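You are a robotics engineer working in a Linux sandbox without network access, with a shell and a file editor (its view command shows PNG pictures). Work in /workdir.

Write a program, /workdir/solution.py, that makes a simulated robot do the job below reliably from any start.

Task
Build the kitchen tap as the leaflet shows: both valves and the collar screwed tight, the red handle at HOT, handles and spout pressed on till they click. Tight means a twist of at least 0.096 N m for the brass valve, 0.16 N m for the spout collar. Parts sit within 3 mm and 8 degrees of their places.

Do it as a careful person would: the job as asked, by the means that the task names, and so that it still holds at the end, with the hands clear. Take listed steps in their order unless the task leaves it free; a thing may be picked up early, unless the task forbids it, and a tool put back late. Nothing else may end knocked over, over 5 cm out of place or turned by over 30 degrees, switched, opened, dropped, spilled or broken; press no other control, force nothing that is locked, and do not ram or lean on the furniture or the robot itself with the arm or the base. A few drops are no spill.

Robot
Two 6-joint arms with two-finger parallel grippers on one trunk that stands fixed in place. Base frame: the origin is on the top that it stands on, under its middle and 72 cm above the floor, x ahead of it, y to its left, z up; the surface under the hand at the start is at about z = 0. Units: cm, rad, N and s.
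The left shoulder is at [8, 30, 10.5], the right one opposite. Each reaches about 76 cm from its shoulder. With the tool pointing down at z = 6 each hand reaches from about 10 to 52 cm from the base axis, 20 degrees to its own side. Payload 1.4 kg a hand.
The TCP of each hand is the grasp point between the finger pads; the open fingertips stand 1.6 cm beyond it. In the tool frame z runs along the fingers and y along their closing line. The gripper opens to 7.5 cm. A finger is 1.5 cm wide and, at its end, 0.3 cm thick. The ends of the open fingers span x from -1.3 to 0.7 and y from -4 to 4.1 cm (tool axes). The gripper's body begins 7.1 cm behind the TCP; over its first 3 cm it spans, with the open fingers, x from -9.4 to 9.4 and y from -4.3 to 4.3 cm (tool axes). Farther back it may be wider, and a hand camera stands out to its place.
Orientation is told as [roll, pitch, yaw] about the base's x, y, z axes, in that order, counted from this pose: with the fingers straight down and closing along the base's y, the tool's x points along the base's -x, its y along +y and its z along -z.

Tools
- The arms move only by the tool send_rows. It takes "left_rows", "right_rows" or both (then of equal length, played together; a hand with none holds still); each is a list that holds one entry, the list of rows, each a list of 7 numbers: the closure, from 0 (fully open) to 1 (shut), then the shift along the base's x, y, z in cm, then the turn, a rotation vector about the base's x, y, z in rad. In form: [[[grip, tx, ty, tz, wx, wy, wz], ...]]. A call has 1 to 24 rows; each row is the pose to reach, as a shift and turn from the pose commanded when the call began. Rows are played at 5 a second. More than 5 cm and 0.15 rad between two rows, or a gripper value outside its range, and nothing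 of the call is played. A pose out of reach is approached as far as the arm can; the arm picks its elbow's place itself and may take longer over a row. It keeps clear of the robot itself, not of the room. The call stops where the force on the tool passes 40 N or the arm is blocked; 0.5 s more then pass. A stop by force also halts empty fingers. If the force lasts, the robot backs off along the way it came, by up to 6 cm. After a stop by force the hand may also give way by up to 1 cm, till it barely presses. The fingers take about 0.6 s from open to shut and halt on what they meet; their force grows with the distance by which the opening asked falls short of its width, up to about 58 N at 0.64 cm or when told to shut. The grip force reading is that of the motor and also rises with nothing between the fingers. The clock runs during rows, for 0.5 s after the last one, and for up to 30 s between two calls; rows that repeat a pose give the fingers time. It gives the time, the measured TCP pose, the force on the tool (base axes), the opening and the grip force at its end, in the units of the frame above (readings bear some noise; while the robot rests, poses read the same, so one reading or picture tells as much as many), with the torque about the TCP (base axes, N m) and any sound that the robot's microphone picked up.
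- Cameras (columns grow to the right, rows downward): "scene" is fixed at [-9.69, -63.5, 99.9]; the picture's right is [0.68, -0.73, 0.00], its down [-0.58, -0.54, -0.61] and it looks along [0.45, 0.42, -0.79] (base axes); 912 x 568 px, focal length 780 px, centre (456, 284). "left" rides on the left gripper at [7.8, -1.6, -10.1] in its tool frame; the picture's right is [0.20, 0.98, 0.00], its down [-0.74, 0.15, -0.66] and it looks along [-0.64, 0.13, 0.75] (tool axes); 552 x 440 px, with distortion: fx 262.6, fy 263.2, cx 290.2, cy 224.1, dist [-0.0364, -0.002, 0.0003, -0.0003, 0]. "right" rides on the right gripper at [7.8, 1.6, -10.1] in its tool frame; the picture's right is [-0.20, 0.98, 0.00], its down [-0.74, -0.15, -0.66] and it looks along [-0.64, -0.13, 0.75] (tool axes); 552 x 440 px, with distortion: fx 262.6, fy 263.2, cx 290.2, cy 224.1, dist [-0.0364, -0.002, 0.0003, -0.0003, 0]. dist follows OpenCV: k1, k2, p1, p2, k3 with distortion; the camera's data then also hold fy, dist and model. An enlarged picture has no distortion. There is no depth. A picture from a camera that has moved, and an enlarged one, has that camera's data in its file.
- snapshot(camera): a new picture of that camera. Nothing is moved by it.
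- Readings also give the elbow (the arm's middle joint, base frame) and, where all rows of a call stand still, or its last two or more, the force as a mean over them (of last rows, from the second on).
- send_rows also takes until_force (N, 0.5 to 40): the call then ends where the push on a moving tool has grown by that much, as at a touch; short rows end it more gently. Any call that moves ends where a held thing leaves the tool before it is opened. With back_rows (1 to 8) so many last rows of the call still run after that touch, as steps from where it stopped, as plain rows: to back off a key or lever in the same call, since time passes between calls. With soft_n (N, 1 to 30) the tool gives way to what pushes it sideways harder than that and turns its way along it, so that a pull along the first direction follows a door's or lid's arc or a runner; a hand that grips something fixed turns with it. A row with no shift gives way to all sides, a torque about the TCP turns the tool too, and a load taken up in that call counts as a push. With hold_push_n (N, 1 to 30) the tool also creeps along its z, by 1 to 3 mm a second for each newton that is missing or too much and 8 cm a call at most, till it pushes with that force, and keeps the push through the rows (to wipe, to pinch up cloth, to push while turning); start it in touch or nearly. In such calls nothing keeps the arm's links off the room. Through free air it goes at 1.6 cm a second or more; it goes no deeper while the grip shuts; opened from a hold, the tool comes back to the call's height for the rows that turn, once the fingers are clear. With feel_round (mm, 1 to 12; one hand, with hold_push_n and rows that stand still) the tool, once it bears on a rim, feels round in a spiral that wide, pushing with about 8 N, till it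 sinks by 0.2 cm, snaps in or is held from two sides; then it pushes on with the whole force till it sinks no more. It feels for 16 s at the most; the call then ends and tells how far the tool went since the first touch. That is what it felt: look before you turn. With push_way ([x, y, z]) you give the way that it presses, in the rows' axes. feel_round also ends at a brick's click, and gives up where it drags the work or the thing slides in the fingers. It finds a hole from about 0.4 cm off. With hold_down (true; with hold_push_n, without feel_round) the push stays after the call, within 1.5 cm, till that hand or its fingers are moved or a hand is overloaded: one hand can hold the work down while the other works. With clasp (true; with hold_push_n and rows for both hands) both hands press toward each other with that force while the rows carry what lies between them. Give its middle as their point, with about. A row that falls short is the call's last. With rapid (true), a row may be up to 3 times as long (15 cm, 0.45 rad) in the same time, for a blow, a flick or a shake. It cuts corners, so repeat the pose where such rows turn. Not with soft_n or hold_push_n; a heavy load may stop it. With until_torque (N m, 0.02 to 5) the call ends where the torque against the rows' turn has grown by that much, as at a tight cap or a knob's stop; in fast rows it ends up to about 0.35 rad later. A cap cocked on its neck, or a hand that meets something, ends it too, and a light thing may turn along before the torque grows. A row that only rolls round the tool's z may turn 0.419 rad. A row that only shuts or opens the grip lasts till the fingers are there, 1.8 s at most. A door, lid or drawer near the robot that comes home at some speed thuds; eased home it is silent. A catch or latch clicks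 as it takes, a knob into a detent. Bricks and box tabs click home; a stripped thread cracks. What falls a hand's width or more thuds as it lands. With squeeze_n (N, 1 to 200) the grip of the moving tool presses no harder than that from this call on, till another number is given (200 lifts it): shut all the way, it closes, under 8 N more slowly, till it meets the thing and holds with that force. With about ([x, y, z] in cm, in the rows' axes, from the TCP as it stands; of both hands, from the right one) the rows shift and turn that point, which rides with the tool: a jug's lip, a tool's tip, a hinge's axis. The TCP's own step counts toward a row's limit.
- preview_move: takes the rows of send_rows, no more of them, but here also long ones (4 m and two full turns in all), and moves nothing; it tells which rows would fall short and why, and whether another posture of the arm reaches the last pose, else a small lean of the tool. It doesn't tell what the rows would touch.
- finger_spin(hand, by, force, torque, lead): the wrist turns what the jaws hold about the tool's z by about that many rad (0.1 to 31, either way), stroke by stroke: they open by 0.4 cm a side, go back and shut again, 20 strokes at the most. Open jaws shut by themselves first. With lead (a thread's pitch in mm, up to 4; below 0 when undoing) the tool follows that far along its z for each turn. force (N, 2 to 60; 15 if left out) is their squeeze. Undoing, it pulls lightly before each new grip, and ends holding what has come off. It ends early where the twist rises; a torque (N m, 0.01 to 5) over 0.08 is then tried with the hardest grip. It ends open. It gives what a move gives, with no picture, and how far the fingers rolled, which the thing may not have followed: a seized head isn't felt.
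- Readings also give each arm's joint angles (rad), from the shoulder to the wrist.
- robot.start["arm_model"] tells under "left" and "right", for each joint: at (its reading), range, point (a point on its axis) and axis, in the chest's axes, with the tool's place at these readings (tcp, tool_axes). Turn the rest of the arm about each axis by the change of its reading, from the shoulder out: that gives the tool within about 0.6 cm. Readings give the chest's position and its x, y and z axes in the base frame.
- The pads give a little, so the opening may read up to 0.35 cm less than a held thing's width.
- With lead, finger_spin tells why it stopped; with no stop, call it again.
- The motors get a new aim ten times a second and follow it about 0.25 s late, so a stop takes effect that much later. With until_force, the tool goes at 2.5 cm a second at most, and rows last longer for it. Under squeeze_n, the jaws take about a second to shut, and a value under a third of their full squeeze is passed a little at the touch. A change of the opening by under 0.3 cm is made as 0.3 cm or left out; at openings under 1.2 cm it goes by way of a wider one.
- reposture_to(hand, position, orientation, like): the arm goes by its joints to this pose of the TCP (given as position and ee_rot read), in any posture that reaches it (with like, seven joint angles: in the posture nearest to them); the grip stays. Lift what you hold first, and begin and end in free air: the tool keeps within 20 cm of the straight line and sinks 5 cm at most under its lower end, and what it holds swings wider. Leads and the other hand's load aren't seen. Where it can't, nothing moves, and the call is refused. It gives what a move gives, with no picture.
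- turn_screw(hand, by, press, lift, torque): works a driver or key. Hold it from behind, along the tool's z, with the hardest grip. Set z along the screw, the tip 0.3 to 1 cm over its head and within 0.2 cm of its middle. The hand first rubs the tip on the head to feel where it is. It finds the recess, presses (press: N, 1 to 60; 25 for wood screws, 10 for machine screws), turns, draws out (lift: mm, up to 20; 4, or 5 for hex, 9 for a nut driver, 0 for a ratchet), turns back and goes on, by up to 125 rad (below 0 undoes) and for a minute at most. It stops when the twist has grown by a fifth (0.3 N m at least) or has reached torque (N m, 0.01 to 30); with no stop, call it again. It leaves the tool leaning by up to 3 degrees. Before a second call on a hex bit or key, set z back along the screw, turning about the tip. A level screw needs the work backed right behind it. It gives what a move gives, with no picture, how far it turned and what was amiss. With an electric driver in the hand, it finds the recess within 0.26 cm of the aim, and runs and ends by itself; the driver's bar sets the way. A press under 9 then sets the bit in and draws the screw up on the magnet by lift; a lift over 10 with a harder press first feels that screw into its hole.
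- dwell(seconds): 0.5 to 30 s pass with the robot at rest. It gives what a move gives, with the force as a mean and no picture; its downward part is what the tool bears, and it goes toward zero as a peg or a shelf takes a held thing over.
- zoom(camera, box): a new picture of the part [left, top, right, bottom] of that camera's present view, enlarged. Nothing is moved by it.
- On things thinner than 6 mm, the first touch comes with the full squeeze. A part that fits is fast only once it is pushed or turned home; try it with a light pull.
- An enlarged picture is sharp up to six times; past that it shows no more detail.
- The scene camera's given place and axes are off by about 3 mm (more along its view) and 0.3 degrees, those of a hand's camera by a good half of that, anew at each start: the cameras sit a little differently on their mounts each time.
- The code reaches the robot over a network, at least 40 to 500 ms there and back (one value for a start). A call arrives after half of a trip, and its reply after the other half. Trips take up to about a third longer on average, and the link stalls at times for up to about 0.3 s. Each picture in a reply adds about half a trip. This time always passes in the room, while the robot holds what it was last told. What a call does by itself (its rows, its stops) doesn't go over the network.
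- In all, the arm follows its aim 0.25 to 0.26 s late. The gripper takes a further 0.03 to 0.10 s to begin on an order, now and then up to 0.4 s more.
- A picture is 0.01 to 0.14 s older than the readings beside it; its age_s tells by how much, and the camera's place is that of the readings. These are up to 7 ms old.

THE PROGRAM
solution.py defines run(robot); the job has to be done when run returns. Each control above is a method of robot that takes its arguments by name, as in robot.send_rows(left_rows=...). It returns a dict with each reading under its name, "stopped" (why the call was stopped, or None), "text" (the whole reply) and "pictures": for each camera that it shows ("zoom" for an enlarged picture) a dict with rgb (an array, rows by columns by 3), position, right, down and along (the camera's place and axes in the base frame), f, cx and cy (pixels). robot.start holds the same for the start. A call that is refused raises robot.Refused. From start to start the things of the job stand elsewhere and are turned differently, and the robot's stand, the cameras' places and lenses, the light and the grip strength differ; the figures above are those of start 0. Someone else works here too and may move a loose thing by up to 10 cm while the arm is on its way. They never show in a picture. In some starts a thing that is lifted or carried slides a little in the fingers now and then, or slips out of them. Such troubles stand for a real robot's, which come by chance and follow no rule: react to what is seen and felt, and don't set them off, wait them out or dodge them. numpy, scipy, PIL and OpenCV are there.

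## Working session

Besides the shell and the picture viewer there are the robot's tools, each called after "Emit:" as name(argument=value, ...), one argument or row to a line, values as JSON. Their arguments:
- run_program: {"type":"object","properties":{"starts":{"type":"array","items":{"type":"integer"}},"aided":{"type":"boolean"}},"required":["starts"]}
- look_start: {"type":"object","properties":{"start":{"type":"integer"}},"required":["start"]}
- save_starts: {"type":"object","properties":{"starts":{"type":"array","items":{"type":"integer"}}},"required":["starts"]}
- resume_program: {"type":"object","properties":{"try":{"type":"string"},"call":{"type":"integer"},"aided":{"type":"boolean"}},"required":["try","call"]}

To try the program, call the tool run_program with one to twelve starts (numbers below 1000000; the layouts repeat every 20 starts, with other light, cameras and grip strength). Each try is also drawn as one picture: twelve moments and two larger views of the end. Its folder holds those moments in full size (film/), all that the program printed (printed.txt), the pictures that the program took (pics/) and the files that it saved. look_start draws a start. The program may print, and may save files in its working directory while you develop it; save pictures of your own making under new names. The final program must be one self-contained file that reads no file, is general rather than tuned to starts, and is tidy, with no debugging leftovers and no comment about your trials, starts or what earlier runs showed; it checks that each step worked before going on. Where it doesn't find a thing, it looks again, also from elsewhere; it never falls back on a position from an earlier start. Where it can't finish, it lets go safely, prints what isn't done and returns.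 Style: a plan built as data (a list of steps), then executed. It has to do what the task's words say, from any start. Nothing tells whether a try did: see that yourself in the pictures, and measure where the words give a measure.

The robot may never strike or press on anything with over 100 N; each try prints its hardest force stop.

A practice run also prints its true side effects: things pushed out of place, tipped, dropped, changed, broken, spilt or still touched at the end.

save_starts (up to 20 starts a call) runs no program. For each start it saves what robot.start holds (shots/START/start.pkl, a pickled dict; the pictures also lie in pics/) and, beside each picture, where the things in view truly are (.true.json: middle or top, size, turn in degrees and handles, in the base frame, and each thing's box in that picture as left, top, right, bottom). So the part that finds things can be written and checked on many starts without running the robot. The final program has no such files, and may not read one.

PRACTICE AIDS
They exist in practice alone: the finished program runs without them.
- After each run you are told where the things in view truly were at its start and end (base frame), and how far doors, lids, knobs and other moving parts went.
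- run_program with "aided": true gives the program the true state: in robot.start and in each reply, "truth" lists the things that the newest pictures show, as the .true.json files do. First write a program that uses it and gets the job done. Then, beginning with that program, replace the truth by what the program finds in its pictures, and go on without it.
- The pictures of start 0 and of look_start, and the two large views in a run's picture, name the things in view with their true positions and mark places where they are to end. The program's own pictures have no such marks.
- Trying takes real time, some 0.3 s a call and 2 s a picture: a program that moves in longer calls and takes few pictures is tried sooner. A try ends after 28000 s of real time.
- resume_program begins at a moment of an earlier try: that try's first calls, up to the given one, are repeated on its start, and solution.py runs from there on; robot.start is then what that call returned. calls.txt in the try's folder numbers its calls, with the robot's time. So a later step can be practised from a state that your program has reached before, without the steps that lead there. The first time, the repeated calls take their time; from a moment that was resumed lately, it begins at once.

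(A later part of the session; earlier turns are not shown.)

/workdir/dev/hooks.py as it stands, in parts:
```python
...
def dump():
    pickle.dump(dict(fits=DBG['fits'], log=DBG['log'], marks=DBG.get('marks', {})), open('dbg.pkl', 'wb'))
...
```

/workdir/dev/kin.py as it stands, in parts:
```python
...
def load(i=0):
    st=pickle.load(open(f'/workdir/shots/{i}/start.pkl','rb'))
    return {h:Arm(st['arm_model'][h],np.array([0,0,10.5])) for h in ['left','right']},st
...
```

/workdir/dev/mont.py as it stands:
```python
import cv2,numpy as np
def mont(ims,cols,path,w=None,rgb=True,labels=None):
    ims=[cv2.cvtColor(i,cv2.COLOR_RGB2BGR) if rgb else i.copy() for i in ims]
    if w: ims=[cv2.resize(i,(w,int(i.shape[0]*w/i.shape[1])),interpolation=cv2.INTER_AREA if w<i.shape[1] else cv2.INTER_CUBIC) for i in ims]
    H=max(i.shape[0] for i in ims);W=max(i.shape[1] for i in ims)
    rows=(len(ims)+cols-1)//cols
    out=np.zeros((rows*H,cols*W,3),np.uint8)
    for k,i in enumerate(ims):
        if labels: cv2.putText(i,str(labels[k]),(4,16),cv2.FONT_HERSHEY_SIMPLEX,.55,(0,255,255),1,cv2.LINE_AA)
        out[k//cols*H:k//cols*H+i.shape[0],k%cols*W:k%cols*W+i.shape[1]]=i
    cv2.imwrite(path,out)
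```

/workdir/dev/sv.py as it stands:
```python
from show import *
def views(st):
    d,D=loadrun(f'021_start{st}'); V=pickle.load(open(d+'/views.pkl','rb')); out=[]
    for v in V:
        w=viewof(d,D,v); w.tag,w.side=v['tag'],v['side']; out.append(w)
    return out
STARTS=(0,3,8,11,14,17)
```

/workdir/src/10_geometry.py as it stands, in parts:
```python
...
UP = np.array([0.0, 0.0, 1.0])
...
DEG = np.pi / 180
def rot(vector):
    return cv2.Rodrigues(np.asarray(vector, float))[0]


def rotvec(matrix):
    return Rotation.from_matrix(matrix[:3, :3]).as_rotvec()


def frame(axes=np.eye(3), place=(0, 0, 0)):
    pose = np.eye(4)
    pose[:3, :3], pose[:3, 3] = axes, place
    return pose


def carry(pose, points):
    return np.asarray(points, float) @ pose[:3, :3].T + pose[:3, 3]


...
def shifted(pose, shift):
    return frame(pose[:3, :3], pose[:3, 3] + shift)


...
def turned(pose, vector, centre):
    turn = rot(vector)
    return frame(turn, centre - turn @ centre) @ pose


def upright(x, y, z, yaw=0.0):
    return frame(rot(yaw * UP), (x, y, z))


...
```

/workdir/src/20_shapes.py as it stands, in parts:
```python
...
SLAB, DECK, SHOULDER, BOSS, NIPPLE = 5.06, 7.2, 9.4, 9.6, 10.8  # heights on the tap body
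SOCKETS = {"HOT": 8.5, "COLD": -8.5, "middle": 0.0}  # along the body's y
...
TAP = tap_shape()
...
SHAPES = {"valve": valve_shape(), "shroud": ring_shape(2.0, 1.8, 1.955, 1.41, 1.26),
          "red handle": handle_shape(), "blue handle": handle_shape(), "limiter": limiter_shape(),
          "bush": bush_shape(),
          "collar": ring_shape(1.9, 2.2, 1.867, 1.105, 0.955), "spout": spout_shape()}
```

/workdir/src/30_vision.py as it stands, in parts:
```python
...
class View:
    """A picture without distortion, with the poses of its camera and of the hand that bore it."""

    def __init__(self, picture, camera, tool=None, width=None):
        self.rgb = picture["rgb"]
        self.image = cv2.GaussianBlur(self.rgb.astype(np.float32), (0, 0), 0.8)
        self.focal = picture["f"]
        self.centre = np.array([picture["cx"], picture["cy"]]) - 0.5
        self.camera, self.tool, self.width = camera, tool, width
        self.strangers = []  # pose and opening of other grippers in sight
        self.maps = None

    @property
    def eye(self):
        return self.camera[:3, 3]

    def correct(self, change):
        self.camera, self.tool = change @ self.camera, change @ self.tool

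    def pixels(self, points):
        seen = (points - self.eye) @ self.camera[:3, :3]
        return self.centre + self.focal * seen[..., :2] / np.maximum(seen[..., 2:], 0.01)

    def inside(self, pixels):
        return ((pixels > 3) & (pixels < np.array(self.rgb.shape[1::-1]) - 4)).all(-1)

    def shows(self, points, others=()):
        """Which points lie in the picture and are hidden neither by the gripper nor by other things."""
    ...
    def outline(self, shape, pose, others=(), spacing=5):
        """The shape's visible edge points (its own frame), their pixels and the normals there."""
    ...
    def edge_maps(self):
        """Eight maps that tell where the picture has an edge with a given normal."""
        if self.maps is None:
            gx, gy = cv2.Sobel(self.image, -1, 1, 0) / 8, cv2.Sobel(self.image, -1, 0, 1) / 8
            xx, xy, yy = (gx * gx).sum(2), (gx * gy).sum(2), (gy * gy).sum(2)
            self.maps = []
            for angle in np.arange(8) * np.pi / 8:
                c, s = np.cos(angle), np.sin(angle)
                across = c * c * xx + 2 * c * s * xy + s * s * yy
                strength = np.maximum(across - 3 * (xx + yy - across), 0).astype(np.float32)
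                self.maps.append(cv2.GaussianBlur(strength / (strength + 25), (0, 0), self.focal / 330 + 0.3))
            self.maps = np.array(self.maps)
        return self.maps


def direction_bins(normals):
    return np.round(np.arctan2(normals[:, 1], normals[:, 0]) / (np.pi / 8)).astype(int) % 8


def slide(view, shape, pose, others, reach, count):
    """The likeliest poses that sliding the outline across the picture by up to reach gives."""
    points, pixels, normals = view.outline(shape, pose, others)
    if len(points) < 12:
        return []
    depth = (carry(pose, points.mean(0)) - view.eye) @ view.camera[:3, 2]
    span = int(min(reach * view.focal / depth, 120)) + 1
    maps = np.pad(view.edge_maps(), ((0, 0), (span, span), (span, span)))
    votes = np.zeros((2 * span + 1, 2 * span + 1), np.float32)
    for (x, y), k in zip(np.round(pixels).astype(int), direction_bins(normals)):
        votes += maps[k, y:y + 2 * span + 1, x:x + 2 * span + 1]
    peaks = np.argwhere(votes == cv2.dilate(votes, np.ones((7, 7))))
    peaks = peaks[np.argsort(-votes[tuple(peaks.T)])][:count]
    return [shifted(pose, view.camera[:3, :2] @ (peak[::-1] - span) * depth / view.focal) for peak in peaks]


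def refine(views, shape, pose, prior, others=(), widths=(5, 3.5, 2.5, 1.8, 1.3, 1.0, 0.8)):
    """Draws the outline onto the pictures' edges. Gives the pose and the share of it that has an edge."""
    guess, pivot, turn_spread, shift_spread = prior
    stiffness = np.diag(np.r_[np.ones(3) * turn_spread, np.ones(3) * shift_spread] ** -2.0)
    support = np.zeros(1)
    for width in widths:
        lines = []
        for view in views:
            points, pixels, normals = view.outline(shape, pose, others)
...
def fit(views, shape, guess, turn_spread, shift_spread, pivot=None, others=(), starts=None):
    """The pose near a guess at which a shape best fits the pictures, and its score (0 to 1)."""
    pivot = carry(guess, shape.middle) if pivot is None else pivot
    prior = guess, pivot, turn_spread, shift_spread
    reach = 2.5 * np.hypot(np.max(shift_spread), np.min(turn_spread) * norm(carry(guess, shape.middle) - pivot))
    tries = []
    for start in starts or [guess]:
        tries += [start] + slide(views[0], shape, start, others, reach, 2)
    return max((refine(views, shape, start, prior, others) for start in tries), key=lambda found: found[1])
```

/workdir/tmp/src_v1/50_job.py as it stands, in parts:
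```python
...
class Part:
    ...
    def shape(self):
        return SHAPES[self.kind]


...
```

View /workdir/tmp/a.png

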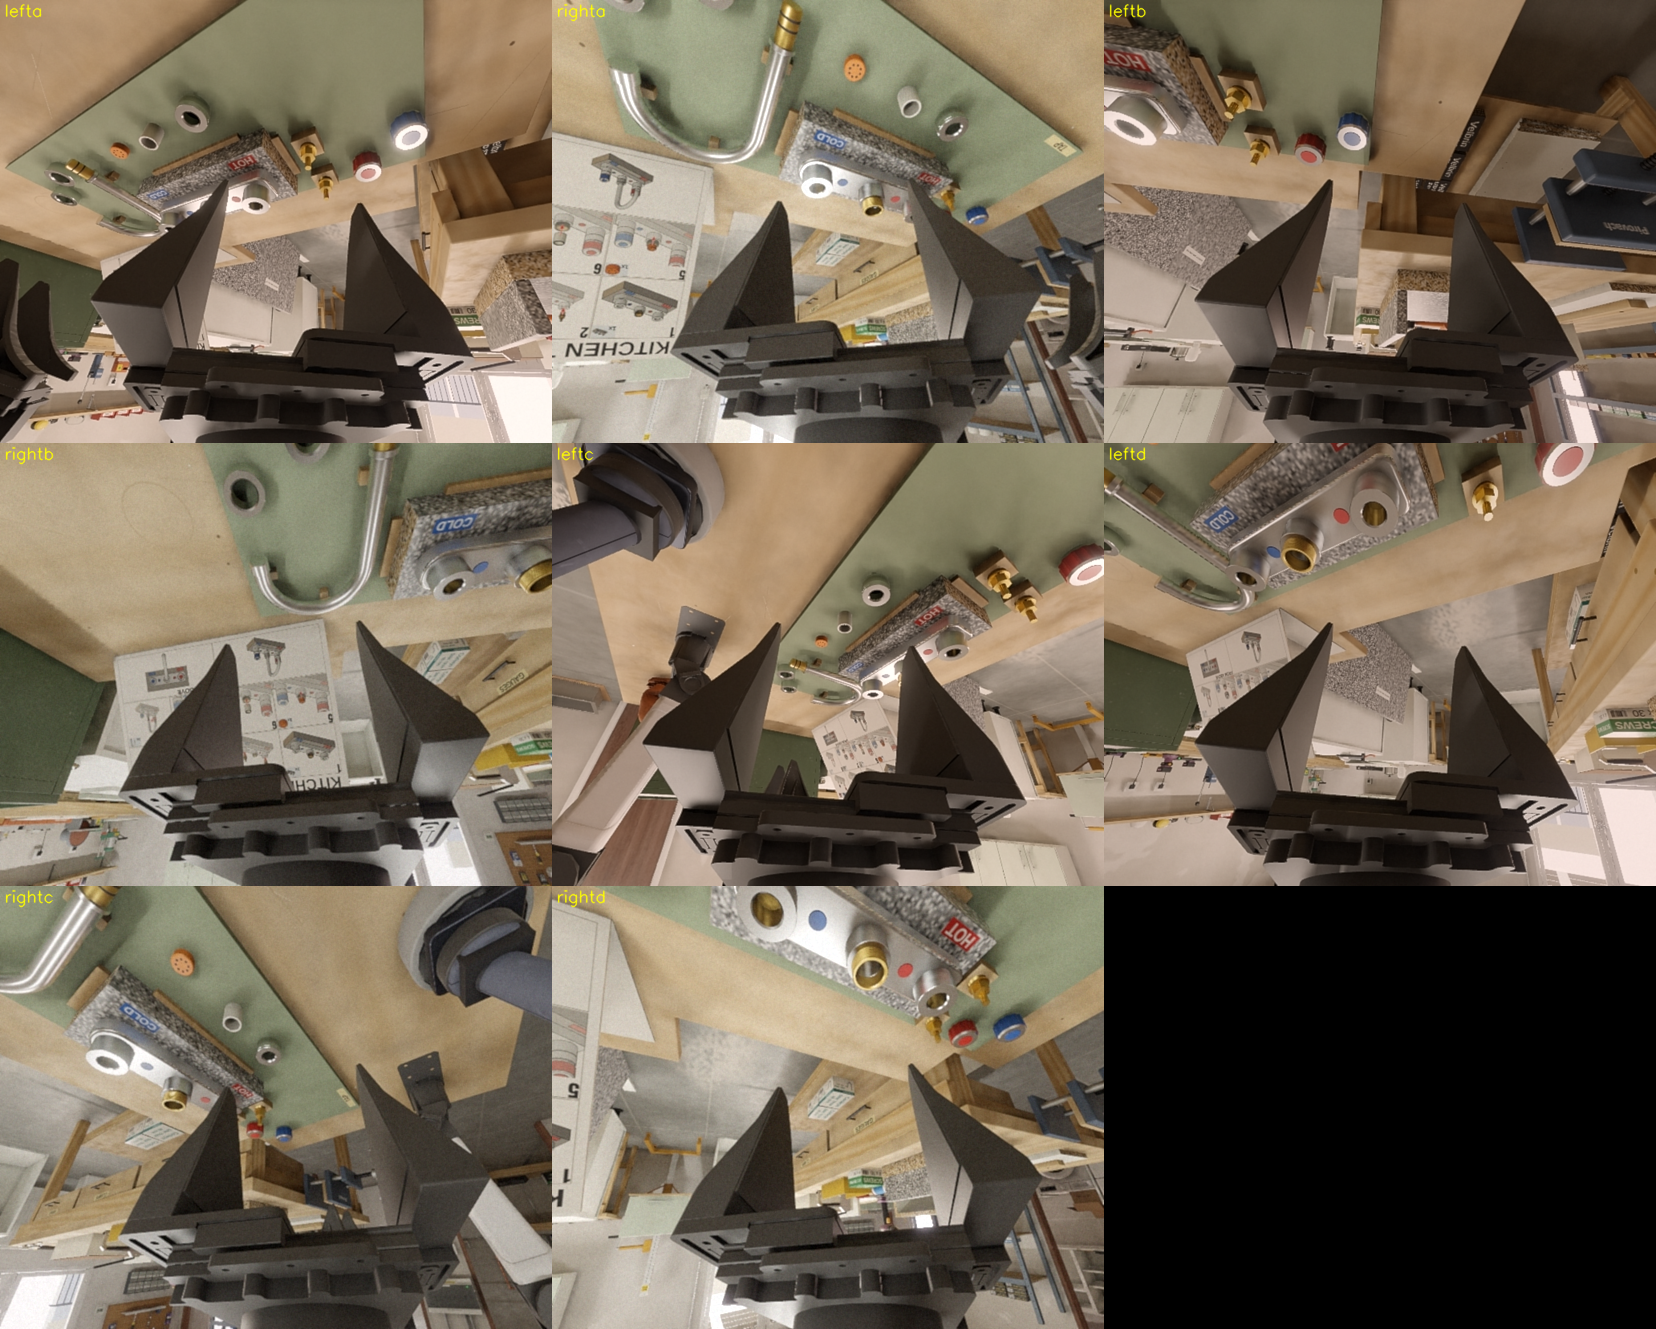

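```bash
cd /workdir && cat > src/35_search.py <<'E'


# ---------------------------------------------------------------- finding things in a picture

# hue from, hue to (degrees), least and greatest saturation
COLOURS = {"red": (-20, 12, 0.42, 1), "blue": (200, 250, 0.3, 1), "orange": (12, 33, 0.6, 1),
           "brass": (27, 56, 0.6, 1), "grey": (0, 360, 0, 0.22)}


def painted(view, colour):
    """Which pixels have this colour."""
    hue, saturation, value = cv2.split(cv2.cvtColor(view.image / 255, cv2.COLOR_RGB2HSV))
    first, last, least, greatest = COLOURS[colour]
    return ((hue - first) % 360 <= last - first) & (saturation >= least) & (saturation <= greatest) & (value > 0.12)


def patches(view, colour, height):
    """The middles of the patches of a colour, taken to lie at this height."""
    mask = cv2.morphologyEx(painted(view, colour).astype(np.uint8), cv2.MORPH_CLOSE, np.ones((5, 5)))
    _, _, stats, middles = cv2.connectedComponentsWithStats(mask)
    points = view.on_level(middles[1:][stats[1:, cv2.CC_STAT_AREA] >= 8], height)
    return points[norm(points - view.eye, axis=1) < 90]


def spot_tap(view):
    """The tap body's pose, found by its red and blue labels and then by its outline, or None."""
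    labels = np.array([(-4.2, SOCKETS[socket], SLAB) for socket in ("HOT", "COLD")])
    found = []
    for red, blue in product(patches(view, "red", SLAB), patches(view, "blue", SLAB)):
        scale = norm(labels[0] - labels[1]) / (norm(red - blue) + 1e-6)
        if 0.75 < scale < 1.3:
            middle = view.eye + scale * ((red + blue) / 2 - view.eye)
            turn = rot(np.arctan2((blue - red)[0], (red - blue)[1]) * UP)
            guess = frame(turn, middle - turn @ labels.mean(0))
            found.append(fit([view], TAP, guess, 4 * DEG, 0.8, middle, starts=[
                turned(guess, angle * DEG * turn[:, 1], middle) for angle in (0, -5, 5)]))
    pose, score = max(found, key=lambda option: option[1], default=(None, 0))
    return pose if score > 0.4 else None
E
python3 - <<'E'
p='/workdir/src/30_vision.py'; s=open(p).read()
s=s.replace('''    def inside(self, pixels):''','''    def on_level(self, pixels, height):
        """Where the lines of sight through these pixels meet a level (far away if they never do)."""
        rays = np.c_[(pixels - self.centre) / self.focal, np.ones(len(pixels))] @ self.camera[:3, :3].T
        return self.eye + rays * (height - self.eye[2]) / np.minimum(rays[:, 2:], -1e-3)

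    def inside(self, pixels):''')
open(p,'w').write(s)
E
cat > tmp/t17.py <<'E'
import sys,time; sys.path.insert(0,'dev')
from sv import *
_fit=fit; L=[]
def fit2(*a,**k):
    r=_fit(*a,**k); L.append(round(r[1],2)); return r
import show; show.fit=fit2
R={}
for st in STARTS:
    for v in views(st):
        if v.tag in 'ac':
            L.clear(); t=time.time(); p=spot_tap(v)
            print(st,v.side,v.tag,sorted(L)[::-1][:4],len(L),None if p is None else (p[:3,3],rotvec(p)/DEG,carry(inv(p),v.tool[:3,3])+(36.5,-4,0)-v.tool[:3,3]),f'{time.time()-t:.1f}s')
            R[st,v.side,v.tag]=p
pickle.dump(R,open('tmp/taps.pkl','wb'))
E
python3 tmp/t17.py | sed 's/array//g'
```

```text
0 left a [] 0 None 0.0s
0 right a [0.75, 0.4, 0.35, 0.34] 4 (([37.12, -3.24,  0.98]), ([ 0.88,  0.96, -0.63]), ([-0.82, -0.58, -0.99])) 1.8s
0 left c [0.29] 1 None 0.5s
0 right c [0.76, 0.4] 2 (([36.65, -2.49,  1.37]), ([ 2.21, -1.02, -1.71]), ([ 0.45, -1.34, -0.68])) 0.9s
3 left a [] 0 None 0.0s
3 right a [0.73, 0.73, 0.38, 0.38] 6 (([36.16, -5.3 , -0.93]), ([-0.36,  1.99, -2.37]), ([0.07, 0.65, 0.43])) 2.7s
3 left c [0.34, 0.34] 2 None 1.0s
3 right c [0.74, 0.74, 0.46, 0.4] 6 (([36.  , -6.58, -1.04]), ([-1.67,  2.29, -2.34]), ([-0.22,  1.05,  0.05])) 2.8s
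8 left a [] 0 None 0.0s
8 right a [0.68, 0.65, 0.4, 0.37] 6 (([36.87, -6.26, -0.8 ]), ([-1.13,  0.76, -3.7 ]), ([0.07, 1.01, 0.41])) 2.7s
8 left c [] 0 None 0.0s
8 right c [0.7, 0.7, 0.38] 3 (([36.92, -7.21, -0.67]), ([-1.38,  1.32, -3.42]), ([-0.68,  1.39,  0.07])) 1.4s
11 left a [] 0 None 0.0s
11 right a [0.63, 0.35] 2 (([36.5 , -3.66,  0.73]), ([ 0.67,  1.95, -0.61]), ([-0.57, -0.23, -1.  ])) 0.9s
11 left c [0.34, 0.33] 2 None 1.0s
11 right c [] 0 None 0.0s
14 left a [] 0 None 0.0s
14 right a [0.69, 0.69, 0.4, 0.34] 6 (([34.99, -5.42, -1.8 ]), ([-3.76,  2.62,  5.14]), ([-0.63,  0.98,  0.45])) 2.7s
14 left c [] 0 None 0.0s
14 right c [0.7, 0.69, 0.67, 0.65] 6 (([37.35, -4.83, -1.08]), ([-3.75,  0.11,  5.9 ]), ([-1.44,  1.66,  0.7 ])) 2.8s
17 left a [0.37, 0.36] 2 None 1.1s
17 right a [0.71, 0.39, 0.34] 3 (([36.61, -3.23,  0.5 ]), ([-0.02,  1.76,  0.51]), ([-0.89, -0.66, -0.9 ])) 1.4s
17 left c [] 0 None 0.0s
17 right c [0.72, 0.39, 0.38] 3 (([36.33, -2.5 ,  0.95]), ([ 1.22, -0.19,  0.07]), ([ 0.23, -1.03, -0.72])) 1.4s
```

```bash
cd /workdir && cat > tmp/t18.py <<'E'
import sys,time; sys.path.insert(0,'dev')
from sv import *
T=upright(36.5,-4,0); C={}
for st in STARTS:
    V=views(st)
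    for side in('left','right'):
        W=[v for v in V if v.side==side and v.tag in('a','tile')]
        best=max((fit([W[0]],TAP,T,4*DEG,.8,W[0].tool[:3,3],starts=[turned(T,np.array(a)*DEG,carry(T,5*UP))]) for a in [(0,0,0),(0,0,4),(0,0,-4),(4,0,0),(-4,0,0),(0,4,0),(0,-4,0)]),key=lambda r:r[1])
        p,s=refine(W[1:],TAP,best[0],(T,W[0].tool[:3,3],4*DEG,.8))
        print(st,side,round(best[1],2),round(s,2),rotvec(p)/DEG); C[st,side,'a']=T@inv(p)
    for v in V:
        if v.tag in 'bcd':
            T2=inv(C[st,v.side,'a'])@T
            p,s=max((fit([v],TAP,T2,3*DEG,.8,v.tool[:3,3],starts=[turned(T2,np.array(a)*DEG,carry(T2,5*UP))]) for a in [(0,0,0),(0,0,3),(0,0,-3)]),key=lambda r:r[1])
            print('   ',v.side,v.tag,round(s,2),rotvec(p@inv(T2))/DEG,carry(p@inv(T2),v.tool[:3,3])-v.tool[:3,3]); C[st,v.side,v.tag]=T@inv(p)
pickle.dump(C,open('tmp/corr.pkl','wb'))
E
python3 tmp/t18.py | paste - - | cut -c1-200
cat >> dev/sv.py <<'E'
def anchored(st):
    C=pickle.load(open('/workdir/tmp/corr.pkl','rb')); V=views(st)
    for v in V: v.correct(C[st,v.side,'a' if v.tag=='tile' else v.tag])
    return V
T=upright(36.5,-4,0)
TRUE=[(k,upright(x,y,1.2)) for k,x,y in [('valve',35.5,13),('valve',42.8,13),('red handle',42.5,19.7),('blue handle',38.3,25.7),('shroud',24,-26.8),('shroud',27.5,-33.2),('limiter',25,-13),('bush',25,-5.5),('collar',25,2)]]+[('spout',frame(np.array([[0,0,1],[1,0,0],[0,1,0.]]),(22.45,-20.5,3.4)))]
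E
cat > tmp/t19.py <<'E'
import sys,time; sys.path.insert(0,'dev')
from sv import *
rows=[]
for st in STARTS:
    V=anchored(st)
    for side in ('left','right'):
        row=[]
        for k,c in [('hot',carry(T,(-4.2,8.5,5))),('cold',carry(T,(-4.2,-8.5,5)))]+[(k,carry(p,SHAPES[k].middle if k!='spout' else (0,0,1.5))) for k,p in TRUE]:
            W=[v for v in V if v.side==side and v.tag=='tile' and v.inside(v.pixels(c))]
            if not W: row.append(np.zeros((110,110,3),np.uint8)); continue
            v=min(W,key=lambda v:np.abs(v.pixels(c)-(276,220)).max()); u=v.pixels(c); s=v.focal/norm(c-v.eye); g=110/7/s
            row.append(cv2.warpAffine(v.rgb,np.array([[g,0,55-g*u[0]],[0,g,55-g*u[1]]]),(110,110)))
        rows.append(np.hstack(row))
cv2.imwrite('tmp/a.png',np.vstack(rows)[:,:,::-1])
E
python3 tmp/t19.py
```

```text
0 left 0.66 0.7 [-1.68 -3.78  1.71]	0 right 0.74 0.73 [ 1.22 -3.19 -0.84]
    left b 0.71 [ 2.38 -0.54  1.06] [0.24 0.8  0.29]	    right b 0.75 [-2.23  0.01  0.08] [ 0.35 -0.65  0.1 ]
    left c 0.64 [-1.77  1.3  -0.73] [-0.41 -0.37 -0.05]	    left d 0.57 [-0.61  1.16  0.17] [ 0.23 -0.38 -0.87]
    right c 0.76 [1.62 1.8  0.05] [-0.1   0.33  0.54]	    right d 0.67 [ 0.57 -0.95 -0.05] [-0.22  0.08 -0.6 ]
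3 left 0.67 0.71 [ 0.58 -0.41  0.37]	3 right 0.73 0.71 [-0.46  1.83 -2.86]
    left b 0.73 [0.26 0.15 0.51] [-0.07 -0.05 -0.13]	    right b 0.73 [ 1.06 -0.16 -0.15] [0.67 0.69 0.19]
    left c 0.66 [-0.42  0.12 -0.04] [ 0.15 -0.11  0.  ]	    left d 0.6 [-0.68  1.18  0.01] [ 0.53  0.09 -0.2 ]
    right c 0.75 [-1.3   0.37 -0.12] [ 0.16 -0.67  0.02]	    right d 0.73 [ 0.55  1.68 -0.25] [0.03 0.6  0.58]
8 left 0.71 0.74 [-0.29  2.55  2.  ]	8 right 0.67 0.66 [-1.19  0.93 -4.15]
    left b 0.73 [-1.82 -1.21  0.49] [ 0.24 -0.61  0.13]	    right b 0.67 [0.76 0.63 0.25] [ 0.83  0.83 -0.12]
    left c 0.7 [1.32 0.43 0.04] [ 0.14  0.49 -0.43]	    left d 0.65 [-0.47  1.45 -0.06] [ 0.28 -0.21  0.49]
    right c 0.7 [-0.56  0.17 -0.09] [ 0.13 -0.8   0.29]	    right d 0.6 [ 0.83 -0.62 -0.02] [-0.82  0.88  0.54]
11 left 0.66 0.71 [-2.21 -2.75 -1.12]	11 right 0.61 0.63 [ 1.09 -2.27 -0.5 ]
    left b 0.73 [ 1.65 -0.96  0.48] [-0.09  0.83  0.06]	    right b 0.63 [-2.02 -0.54  0.24] [ 0.33 -0.23  0.07]
    left c 0.6 [-1.64  1.   -0.17] [-0.17 -0.73 -0.39]	    left d 0.66 [-0.09  1.15  0.15] [ 0.75  0.31 -0.8 ]
    right c 0.64 [0.93 1.48 0.34] [-0.09 -0.    0.43]	    right d 0.57 [ 0.48 -1.31 -0.31] [-0.21  0.03 -0.5 ]
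14 left 0.57 0.65 [ 0.81 -0.26  0.55]	14 right 0.69 0.67 [-3.69  1.17  4.69]
    left b 0.61 [0.36 0.67 0.47] [-0.13 -0.5  -0.05]	    right b 0.69 [1.28 2.78 1.39] [-0.79  0.4  -0.43]
    left c 0.55 [-0.47 -0.75 -0.17] [ 0.23  0.2  -0.18]	    left d 0.59 [-0.72  1.78  0.01] [0.6  0.   0.15]
    right c 0.68 [-0.27 -1.47  0.93] [1.5  0.27 0.3 ]	    right d 0.61 [-0.   -1.05 -0.27] [ 0.69 -1.06  1.03]
17 left 0.75 0.77 [ 0.48  3.16 -1.73]	17 right 0.68 0.74 [ 0.38 -0.89  0.36]
    left b 0.78 [-2.63 -0.67 -0.5 ] [-0.24 -0.38 -0.08]	    right b 0.73 [-1.3  -0.23 -0.08] [-0.03 -0.6  -0.21]
    left c 0.75 [ 1.49 -0.2   0.06] [ 0.79  0.11 -0.51]	    left d 0.71 [-0.01  0.84  0.  ] [0.85 0.64 0.64]
    right c 0.7 [1.45 0.31 0.5 ] [-0.14  0.21  0.06]	    right d 0.7 [ 0.31 -0.42 -0.29] [ 0.05 -0.23 -0.34]
```

View /workdir/tmp/a.png

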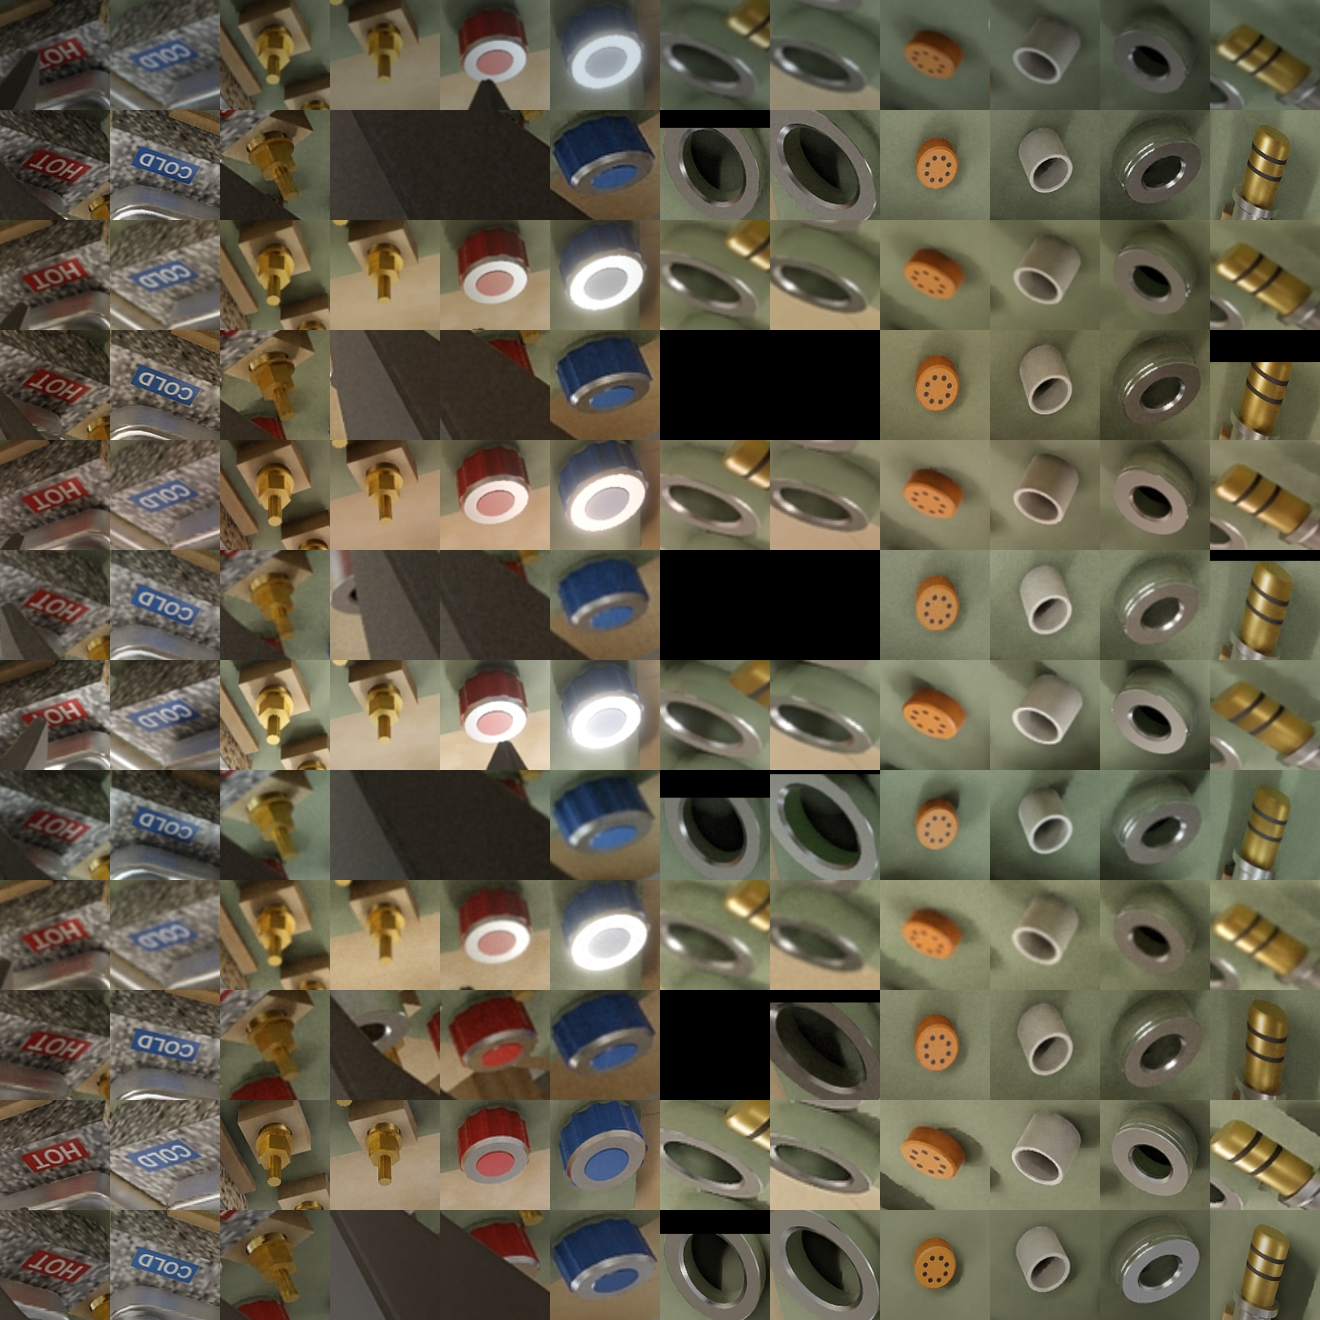

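```bash
cd /workdir && cat > tmp/t20.py <<'E'
import sys,time; sys.path.insert(0,'dev')
from sv import *
def hull(v,P):
    m=np.zeros(v.rgb.shape[:2],np.uint8); cv2.fillConvexPoly(m,cv2.convexHull(np.round(P).astype(np.int32)),1); return m>0
S={}
for st in STARTS:
    V=anchored(st)
    for side in ('left','right'):
        items=[(n,carry(T,[(x,s*y,5.06) for x in(-4.95,-3.45) for y in (6.5,10.5)]),None) for n,s in(('hot',1),('cold',-1))]
        items+=[(k,None,p) for k,p in TRUE if k!='spout']+[('foot',carry(TRUE[-1][1],[(x,0,z) for x in(-.8,.8) for z in(.1,2.9)]),None),('table',np.array([(x,y,0) for x in(47,49) for y in(-15,15)]),None),('board',np.array([(x,y,1.2) for x in(21,30) for y in(8,15)]),None),('block',np.array([(x,y,2.8) for x in(33.6,34.2) for y in(11.2,14.8)]),None)]
        for k,P,p in items:
            c=P.mean(0) if P is not None else carry(p,SHAPES[k].middle)
            W=[v for v in V if v.side==side and v.tag=='tile' and v.shows(c[None],[(TAP,T)] if k not in('hot','cold') else [])[0]]
            if not W: continue
            v=min(W,key=lambda v:np.abs(v.pixels(c)-(276,220)).max())
            U=v.pixels(P) if P is not None else v.outline(SHAPES[k],p)[1]
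            if len(U)<4: continue
            hsv=cv2.cvtColor(v.image/255,cv2.COLOR_RGB2HSV)[hull(v,U)]
            if len(hsv)<10: continue
            top=hsv[hsv[:,1]>=np.percentile(hsv[:,1],70)]
            S.setdefault(k,[]).append((np.median((top[:,0]+60)%360-60),np.percentile(hsv[:,1],15),np.percentile(hsv[:,1],50),np.percentile(hsv[:,1],85),np.median(hsv[:,2])))
for k,a in S.items():
    a=np.array(a); print(f'{k:12s} n{len(a)} hue',a[:,0].min().round(),a[:,0].max().round(),' s15',a[:,1].min().round(2),a[:,1].max().round(2),' s50',a[:,2].min().round(2),a[:,2].max().round(2),' s85',a[:,3].min().round(2),a[:,3].max().round(2),' v',a[:,4].min().round(2),a[:,4].max().round(2))
E
python3 tmp/t20.py
```

```text
hot          n12 hue 4.0 7.0  s15 0.21 0.41  s50 0.37 0.63  s85 0.63 0.83  v 0.28 0.44
cold         n12 hue 215.0 226.0  s15 0.05 0.19  s50 0.15 0.43  s85 0.28 0.64  v 0.43 0.56
valve        n18 hue 35.0 42.0  s15 0.31 0.71  s50 0.56 0.82  s85 0.78 0.88  v 0.3 0.65
red handle   n7 hue 2.0 12.0  s15 0.0 0.34  s50 0.1 0.58  s85 0.26 0.84  v 0.41 0.92
blue handle  n12 hue 25.0 231.0  s15 0.0 0.14  s50 0.01 0.42  s85 0.04 0.63  v 0.34 0.95
shroud       n19 hue 44.0 94.0  s15 0.06 0.23  s50 0.18 0.28  s85 0.24 0.45  v 0.3 0.51
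limiter      n12 hue 23.0 33.0  s15 0.44 0.66  s50 0.5 0.71  s85 0.73 0.86  v 0.41 0.73
bush         n12 hue 39.0 57.0  s15 0.07 0.22  s50 0.14 0.31  s85 0.19 0.38  v 0.3 0.6
collar       n12 hue 55.0 80.0  s15 0.01 0.27  s50 0.16 0.31  s85 0.27 0.39  v 0.27 0.45
foot         n12 hue 37.0 45.0  s15 0.33 0.67  s50 0.57 0.75  s85 0.64 0.78  v 0.34 0.56
table        n12 hue 32.0 46.0  s15 0.05 0.26  s50 0.16 0.34  s85 0.21 0.43  v 0.51 0.76
board        n12 hue 53.0 94.0  s15 0.17 0.27  s50 0.17 0.29  s85 0.18 0.3  v 0.38 0.65
block        n12 hue 31.0 40.0  s15 0.22 0.41  s50 0.34 0.51  s85 0.43 0.58  v 0.35 0.62
```

```bash
cd /workdir && python3 - <<'E'
p='/workdir/src/30_vision.py'; s=open(p).read()
a=s.index('def slide('); b=s.index('def refine(')
s=s[:a]+'''def slide(view, shape, pose, others, reach, count):
    """The likeliest poses, with their votes, that sliding the outline over the picture by up to reach gives."""
    points, pixels, normals = view.outline(shape, pose, others)
    if len(points) < 12:
        return []
    depth = (carry(pose, points.mean(0)) - view.eye) @ view.camera[:3, 2]
    span = int(min(reach * view.focal / depth, View.RIM - 1)) + 1
    maps = view.edge_maps()
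    votes = np.zeros((2 * span + 1, 2 * span + 1), np.float32)
    for (x, y), k in zip(np.round(pixels).astype(int) + View.RIM - span, direction_bins(normals)):
        votes += maps[k, y:y + 2 * span + 1, x:x + 2 * span + 1]
    peaks = np.argwhere(votes == cv2.dilate(votes, np.ones((7, 7))))
    peaks = peaks[np.argsort(-votes[tuple(peaks.T)])][:count]
    return [(shifted(pose, view.camera[:3, :2] @ (peak[::-1] - span) * depth / view.focal),
             votes[tuple(peak)] / (len(points) + 10)) for peak in peaks]


'''+s[b:]
s=s.replace("tries += [start] + slide(views[0], shape, start, others, reach, 2)","tries += [start] + [pose for pose, _ in slide(views[0], shape, start, others, reach, 2)]")
s=s.replace("            self.maps = np.array(self.maps)\n","            self.maps = np.pad(self.maps, ((0, 0), (self.RIM,) * 2, (self.RIM,) * 2))\n")
s=s.replace('''that bore it."""

    def __init__''','''that bore it."""

    RIM = 120  # empty pixels round the edge maps

    def __init__''')
open(p,'w').write(s)
p='/workdir/src/35_search.py'; s=open(p).read()
a=s.index('COLOURS = '); b=s.index('def painted')
s=s[:a]+'''COLOURS = {"red": (-20, 14, 0.42), "blue": (200, 250, 0.2), "orange": (15, 36, 0.62), "brass": (30, 52, 0.62),
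           "any": (0, 360, 0.6)}


'''+s[b:]
s=s.replace("# hue from, hue to (degrees), least and greatest saturation","# hue from and to (degrees), least saturation")
s=s.replace("first, last, least, greatest =","first, last, least =").replace(" & (saturation <= greatest)","")
s+='''

def colour_share(view, shape, pose, colour):
    """How much of the area within the shape's outline has this colour."""
    pixels = view.outline(shape, pose)[1]
    area = np.zeros(view.rgb.shape[:2], np.uint8)
    if len(pixels):
        cv2.fillConvexPoly(area, cv2.convexHull(np.round(pixels).astype(np.int32)), 1)
    return painted(view, colour)[area > 0].sum() / (area.sum() + 1)


def put_on_level(view, shape, pose, rest):
    """Moves a pose along the line of sight till the shape's middle is as high as at the pose of rest."""
    middle = carry(pose, shape.middle)
    return shifted(pose, view.on_level(view.pixels(middle[None]), carry(rest, shape.middle)[2])[0] - middle)


def spot(view, shape, rests, colour, others, count=4):
    """Likely poses, with their scores, of a shape that rests anywhere on the level in one of these ways."""
    height = carry(rests[0], shape.middle)[2]
    if colour:
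        places, reach = patches(view, colour, height), 1.5
    else:
        places, reach = view.on_level(np.array(list(product(range(25, 552, 45), range(25, 440, 45)))), height), 3.0
    places = places[(norm(places - view.eye, axis=1) < 65) & view.shows(places, others)]
    votes = []
    for place, rest in product(places, rests):
        start = shifted(rest, (place - carry(rest, shape.middle)) * (1, 1, 0))
        votes += [(put_on_level(view, shape, pose, rest), vote) for pose, vote in slide(view, shape, start, others, reach, 1)]
    found = []
    for guess, _ in sorted(votes, key=lambda option: -option[1]):
        middle = carry(guess, shape.middle)
        if len(found) < count and all(norm(middle - carry(pose, shape.middle)) > 1.5 for pose, _ in found):
            found.append(refine([view], shape, guess, (guess, middle, np.array([2, 2, 10]) * DEG, 0.5), others, (2.5, 1.8, 1.3, 1.0, 0.8)))
    return found
'''
open(p,'w').write(s)
E
cat > tmp/t21.py <<'E'
import sys,time; sys.path.insert(0,'dev')
from sv import *
COL={'valve':'brass','red handle':'red','blue handle':'blue','limiter':'orange','spout':'brass'}
for k in sys.argv[1:]:
    sh=SHAPES[k]; rests=[upright(0,0,1.2,a*DEG) for a in ((0,20,40) if k=='valve' else (0,))]
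    if k=='spout':
        rests=[turned(shifted(frame(np.array([[0,0,1],[s,0,0],[0,s,0.]])),3.4*UP),a*DEG*UP,0*UP) for a in range(0,360,10) for s in (1,-1)]
    tr=[];fa=[];t=time.time();n=0;miss=[]
    for st in STARTS:
        for v in anchored(st):
            if v.tag=='tile' and v.centre[1]<400: continue
            n+=1; F=spot(v,sh,rests,COL.get(k),[(TAP,T)]); got=set()
            for p,s in F:
                c=carry(p,sh.middle); d,i=min((norm((c-carry(q,SHAPES[kk].middle))[:2]),i) for i,(kk,q) in enumerate(TRUE))
                share=colour_share(v,sh,p,COL.get(k,'any')); N=len(v.outline(sh,p,[(TAP,T)])[0])
                if TRUE[i][0]==k and d<1.2: tr.append((round(s,2),round(share,2),N,round(norm(c-v.eye)),v.tag[0],round(d,1))); got.add(i)
                else: fa.append((round(s,2),round(share,2),N,TRUE[i][0] if d<2.5 else tuple(c[:2].round().astype(int).tolist()),v.tag[0]))
            for i,(kk,q) in enumerate(TRUE):
                c=carry(q,sh.middle)
                if kk==k and i not in got and v.shows(c+np.array([[2,0,0],[-2,0,0],[0,2,0],[0,-2,0]]),[(TAP,T)]).all(): miss.append((st,v.side[0],v.tag[0],round(norm(c-v.eye))))
    cl=lambda L:str([tuple(float(x) if isinstance(x,(float,np.floating)) else x for x in r) for r in L]).replace("'","").replace(', ',' ')
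    print(k,f'{(time.time()-t)/n:.2f}s/view true n={len(tr)} pct',np.percentile([x[0] for x in tr],(10,50,90)),'\n  lowest',cl(sorted(tr)[:6]),'\n  lowshare',sorted(float(x[1]) for x in tr)[:4],sorted(float(x[1]) for x in tr)[-2:],'\n  false',cl(sorted(fa,key=lambda x:-x[0])[:10]),'\n  miss',cl(miss[:12]),len(miss))
E
(python3 tmp/t21.py valve 'red handle' 'blue handle' limiter bush > tmp/o1.txt &  python3 tmp/t21.py shroud collar spout > tmp/o2.txt; wait); cat tmp/o1.txt tmp/o2.txt
```

```text
valve 0.25s/view true n=95 pct [0.52 0.66 0.77] 
  lowest [(0.43 0.63 95 39 t 0.7) (0.45 0.52 63 47 a 0.5) (0.46 0.71 89 46 a 0.8) (0.5 0.63 90 39 t 0.6) (0.51 0.49 89 39 d 0.8) (0.51 0.61 87 39 d 0.4)] 
  lowshare [0.15, 0.19, 0.27, 0.28] [0.88, 0.97] 
  false [(0.67 0.01 25 (33 7) d) (0.59 0.0 66 (31 8) a) (0.58 0.18 28 (34 9) t) (0.58 0.24 32 (40 11) c) (0.58 0.53 87 valve b) (0.57 0.07 35 (34 8) d) (0.56 0.15 87 (25 -20) a) (0.55 0.07 86 (23 -20) c) (0.55 0.22 86 (23 -20) c) (0.54 0.25 87 (23 -20) c)] 
  miss [(3 l c 42) (3 r c 48) (8 r c 48) (11 r c 48) (14 l b 35) (14 l c 43)] 6
red handle 0.06s/view true n=48 pct [0.62 0.73 0.87] 
  lowest [(0.52 0.01 56 32 d 0.2) (0.6 0.38 56 45 d 0.5) (0.61 0.04 56 42 c 0.2) (0.61 0.45 56 44 d 0.6) (0.62 0.28 35 38 b 0.1) (0.62 0.39 56 57 c 0.2)] 
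  lowshare [0.0, 0.0, 0.01, 0.01] [0.49, 0.56] 
  false [(0.48 0.02 61 (53 -35) t) (0.47 0.01 61 (53 -34) t) (0.46 0.14 56 (77 -34) d) (0.45 0.29 56 (40 17) c) (0.44 0.01 62 (53 -32) t) (0.43 0.32 56 (40 16) c) (0.43 0.01 50 (66 -36) d) (0.41 0.07 57 (75 -36) d) (0.4 0.04 56 (75 -32) d) (0.4 0.06 23 (66 -39) d)] 
  miss [(8 r c 57) (11 r c 57)] 2
blue handle 0.07s/view true n=41 pct [0.6  0.72 0.81] 
  lowest [(0.46 0.0 56 36 a 0.1) (0.55 0.0 78 35 t 0.4) (0.57 0.46 56 60 c 0.7) (0.59 0.44 56 47 d 0.2) (0.6 0.0 36 36 t 0.2) (0.6 0.43 56 48 d 0.4)] 
  lowshare [0.0, 0.0, 0.0, 0.0] [0.52, 0.57] 
  false [(0.74 0.01 56 red handle d) (0.47 0.01 56 (51 -37) b) (0.46 0.48 56 (36 22) c) (0.45 0.49 56 (36 22) c) (0.42 0.05 62 (51 -36) t) (0.41 0.02 55 (50 -37) a) (0.41 0.01 62 (52 -36) t) (0.39 0.03 62 (50 -37) t) (0.37 0.01 56 (51 -36) a) (0.37 0.03 62 (50 -36) t)] 
  miss [(3 l a 35) (8 r c 59) (11 l a 35) (11 l t 35) (14 r c 59)] 5
limiter 0.14s/view true n=44 pct [0.63 0.72 0.87] 
  lowest [(0.54 0.24 49 30 t 0.2) (0.55 0.23 47 30 t 0.2) (0.63 0.28 47 30 t 0.2) (0.63 0.29 49 30 t 0.2) (0.63 0.85 45 46 t 0.1) (0.64 0.45 49 30 t 0.2)] 
  lowshare [0.15, 0.15, 0.21, 0.21] [0.93, 0.94] 
  false [(0.72 0.0 45 red handle b) (0.71 0.0 45 red handle b) (0.7 0.0 45 red handle b) (0.7 0.0 45 red handle c) (0.69 0.08 45 valve c) (0.69 0.0 45 red handle b) (0.69 0.0 47 (37 11) b) (0.67 0.07 45 valve c) (0.67 0.0 14 (32 8) a) (0.66 0.01 45 valve c)] 
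  miss [] 0
bush 0.35s/view true n=45 pct [0.6  0.77 0.94] 
  lowest [(0.51 0.0 58 33 c 0.2) (0.54 0.0 58 41 a 0.2) (0.57 0.0 59 33 a 0.1) (0.58 0.0 58 40 a 0.2) (0.6 0.0 58 40 a 0.2) (0.6 0.0 58 40 a 0.2)] 
  lowshare [0.0, 0.0, 0.0, 0.0] [0.0, 0.0] 
  false [(0.72 0.0 56 shroud c) (0.68 0.0 56 shroud c) (0.67 0.0 19 (33 -17) t) (0.66 0.04 56 (36 -33) c) (0.66 0.0 57 (75 -39) b) (0.64 0.0 56 (79 -35) d) (0.63 0.0 56 (60 -2) b) (0.62 0.0 56 (59 3) a) (0.62 0.23 56 limiter c) (0.62 0.0 57 (77 -35) d)] 
  miss [(14 l c 40)] 1
shroud 0.38s/view true n=45 pct [0.53 0.64 0.71] 
  lowest [(0.37 0.0 43 55 d 0.4) (0.48 0.0 37 28 b 0.3) (0.51 0.0 47 29 a 0.0) (0.52 0.0 71 62 c 0.4) (0.53 0.0 76 29 b 0.3) (0.54 0.0 71 64 a 0.3)] 
  lowshare [0.0, 0.0, 0.0, 0.0] [0.0, 0.03] 
  false [(0.68 0.0 15 (35 -18) t) (0.66 0.0 46 (73 -48) b) (0.63 0.03 71 blue handle c) (0.62 0.0 70 (77 -33) b) (0.56 0.0 77 collar c) (0.56 0.05 58 blue handle a) (0.55 0.18 60 blue handle a) (0.55 0.0 70 (76 -39) b) (0.53 0.0 77 collar a) (0.53 0.52 75 red handle d)] 
  miss [(0 l a 58) (0 l c 63) (3 l a 63) (3 l c 62) (8 l a 56) (8 l a 63) (8 l c 55) (11 l a 57) (11 l a 63) (14 l a 57) (14 l a 63) (14 l c 55)] 13
collar 0.37s/view true n=43 pct [0.53 0.66 0.74] 
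  lowest [(0.42 0.0 77 35 a 0.1) (0.43 0.0 77 36 c 0.2) (0.47 0.0 102 35 t 0.1) (0.48 0.0 100 35 t 0.1) (0.53 0.0 98 36 t 0.1) (0.55 0.0 77 36 a 0.2)] 
  lowshare [0.0, 0.0, 0.0, 0.0] [0.0, 0.0] 
  false [(0.74 0.21 77 red handle a) (0.73 0.16 63 red handle a) (0.73 0.22 77 red handle a) (0.73 0.0 70 red handle a) (0.72 0.07 77 blue handle b) (0.72 0.0 76 blue handle b) (0.72 0.0 76 blue handle b) (0.72 0.0 77 blue handle b) (0.71 0.18 77 red handle a) (0.71 0.0 76 blue handle b)] 
  miss [] 0
spout 2.94s/view true n=28 pct [0.32 0.51 0.67] 
  lowest [(0.27 0.01 315 29 t 0.9) (0.28 0.03 186 29 t 0.5) (0.29 0.09 197 29 t 0.6) (0.33 0.02 186 29 t 0.6) (0.33 0.02 291 29 t 0.5) (0.33 0.03 191 29 t 1.0)] 
  lowshare [0.0, 0.0, 0.01, 0.01] [0.05, 0.09] 
  false [(0.89 0.0 19 (65 49) t) (0.8 0.1 15 (35 11) t) (0.74 0.02 27 (65 47) t) (0.73 0.16 22 valve t) (0.72 0.01 21 (40 11) t) (0.63 0.02 54 (49 18) c) (0.62 0.0 60 (31 2) t) (0.6 0.01 125 spout c) (0.58 0.01 59 (24 -21) c) (0.58 0.01 79 spout d)] 
  miss [(0 l a 53) (0 r a 29) (0 r t 29) (0 r t 29) (0 r b 29) (0 l c 52) (0 l d 44) (3 r t 30) (3 l c 51) (8 l c 50) (11 l a 52) (11 r a 29)] 24
```

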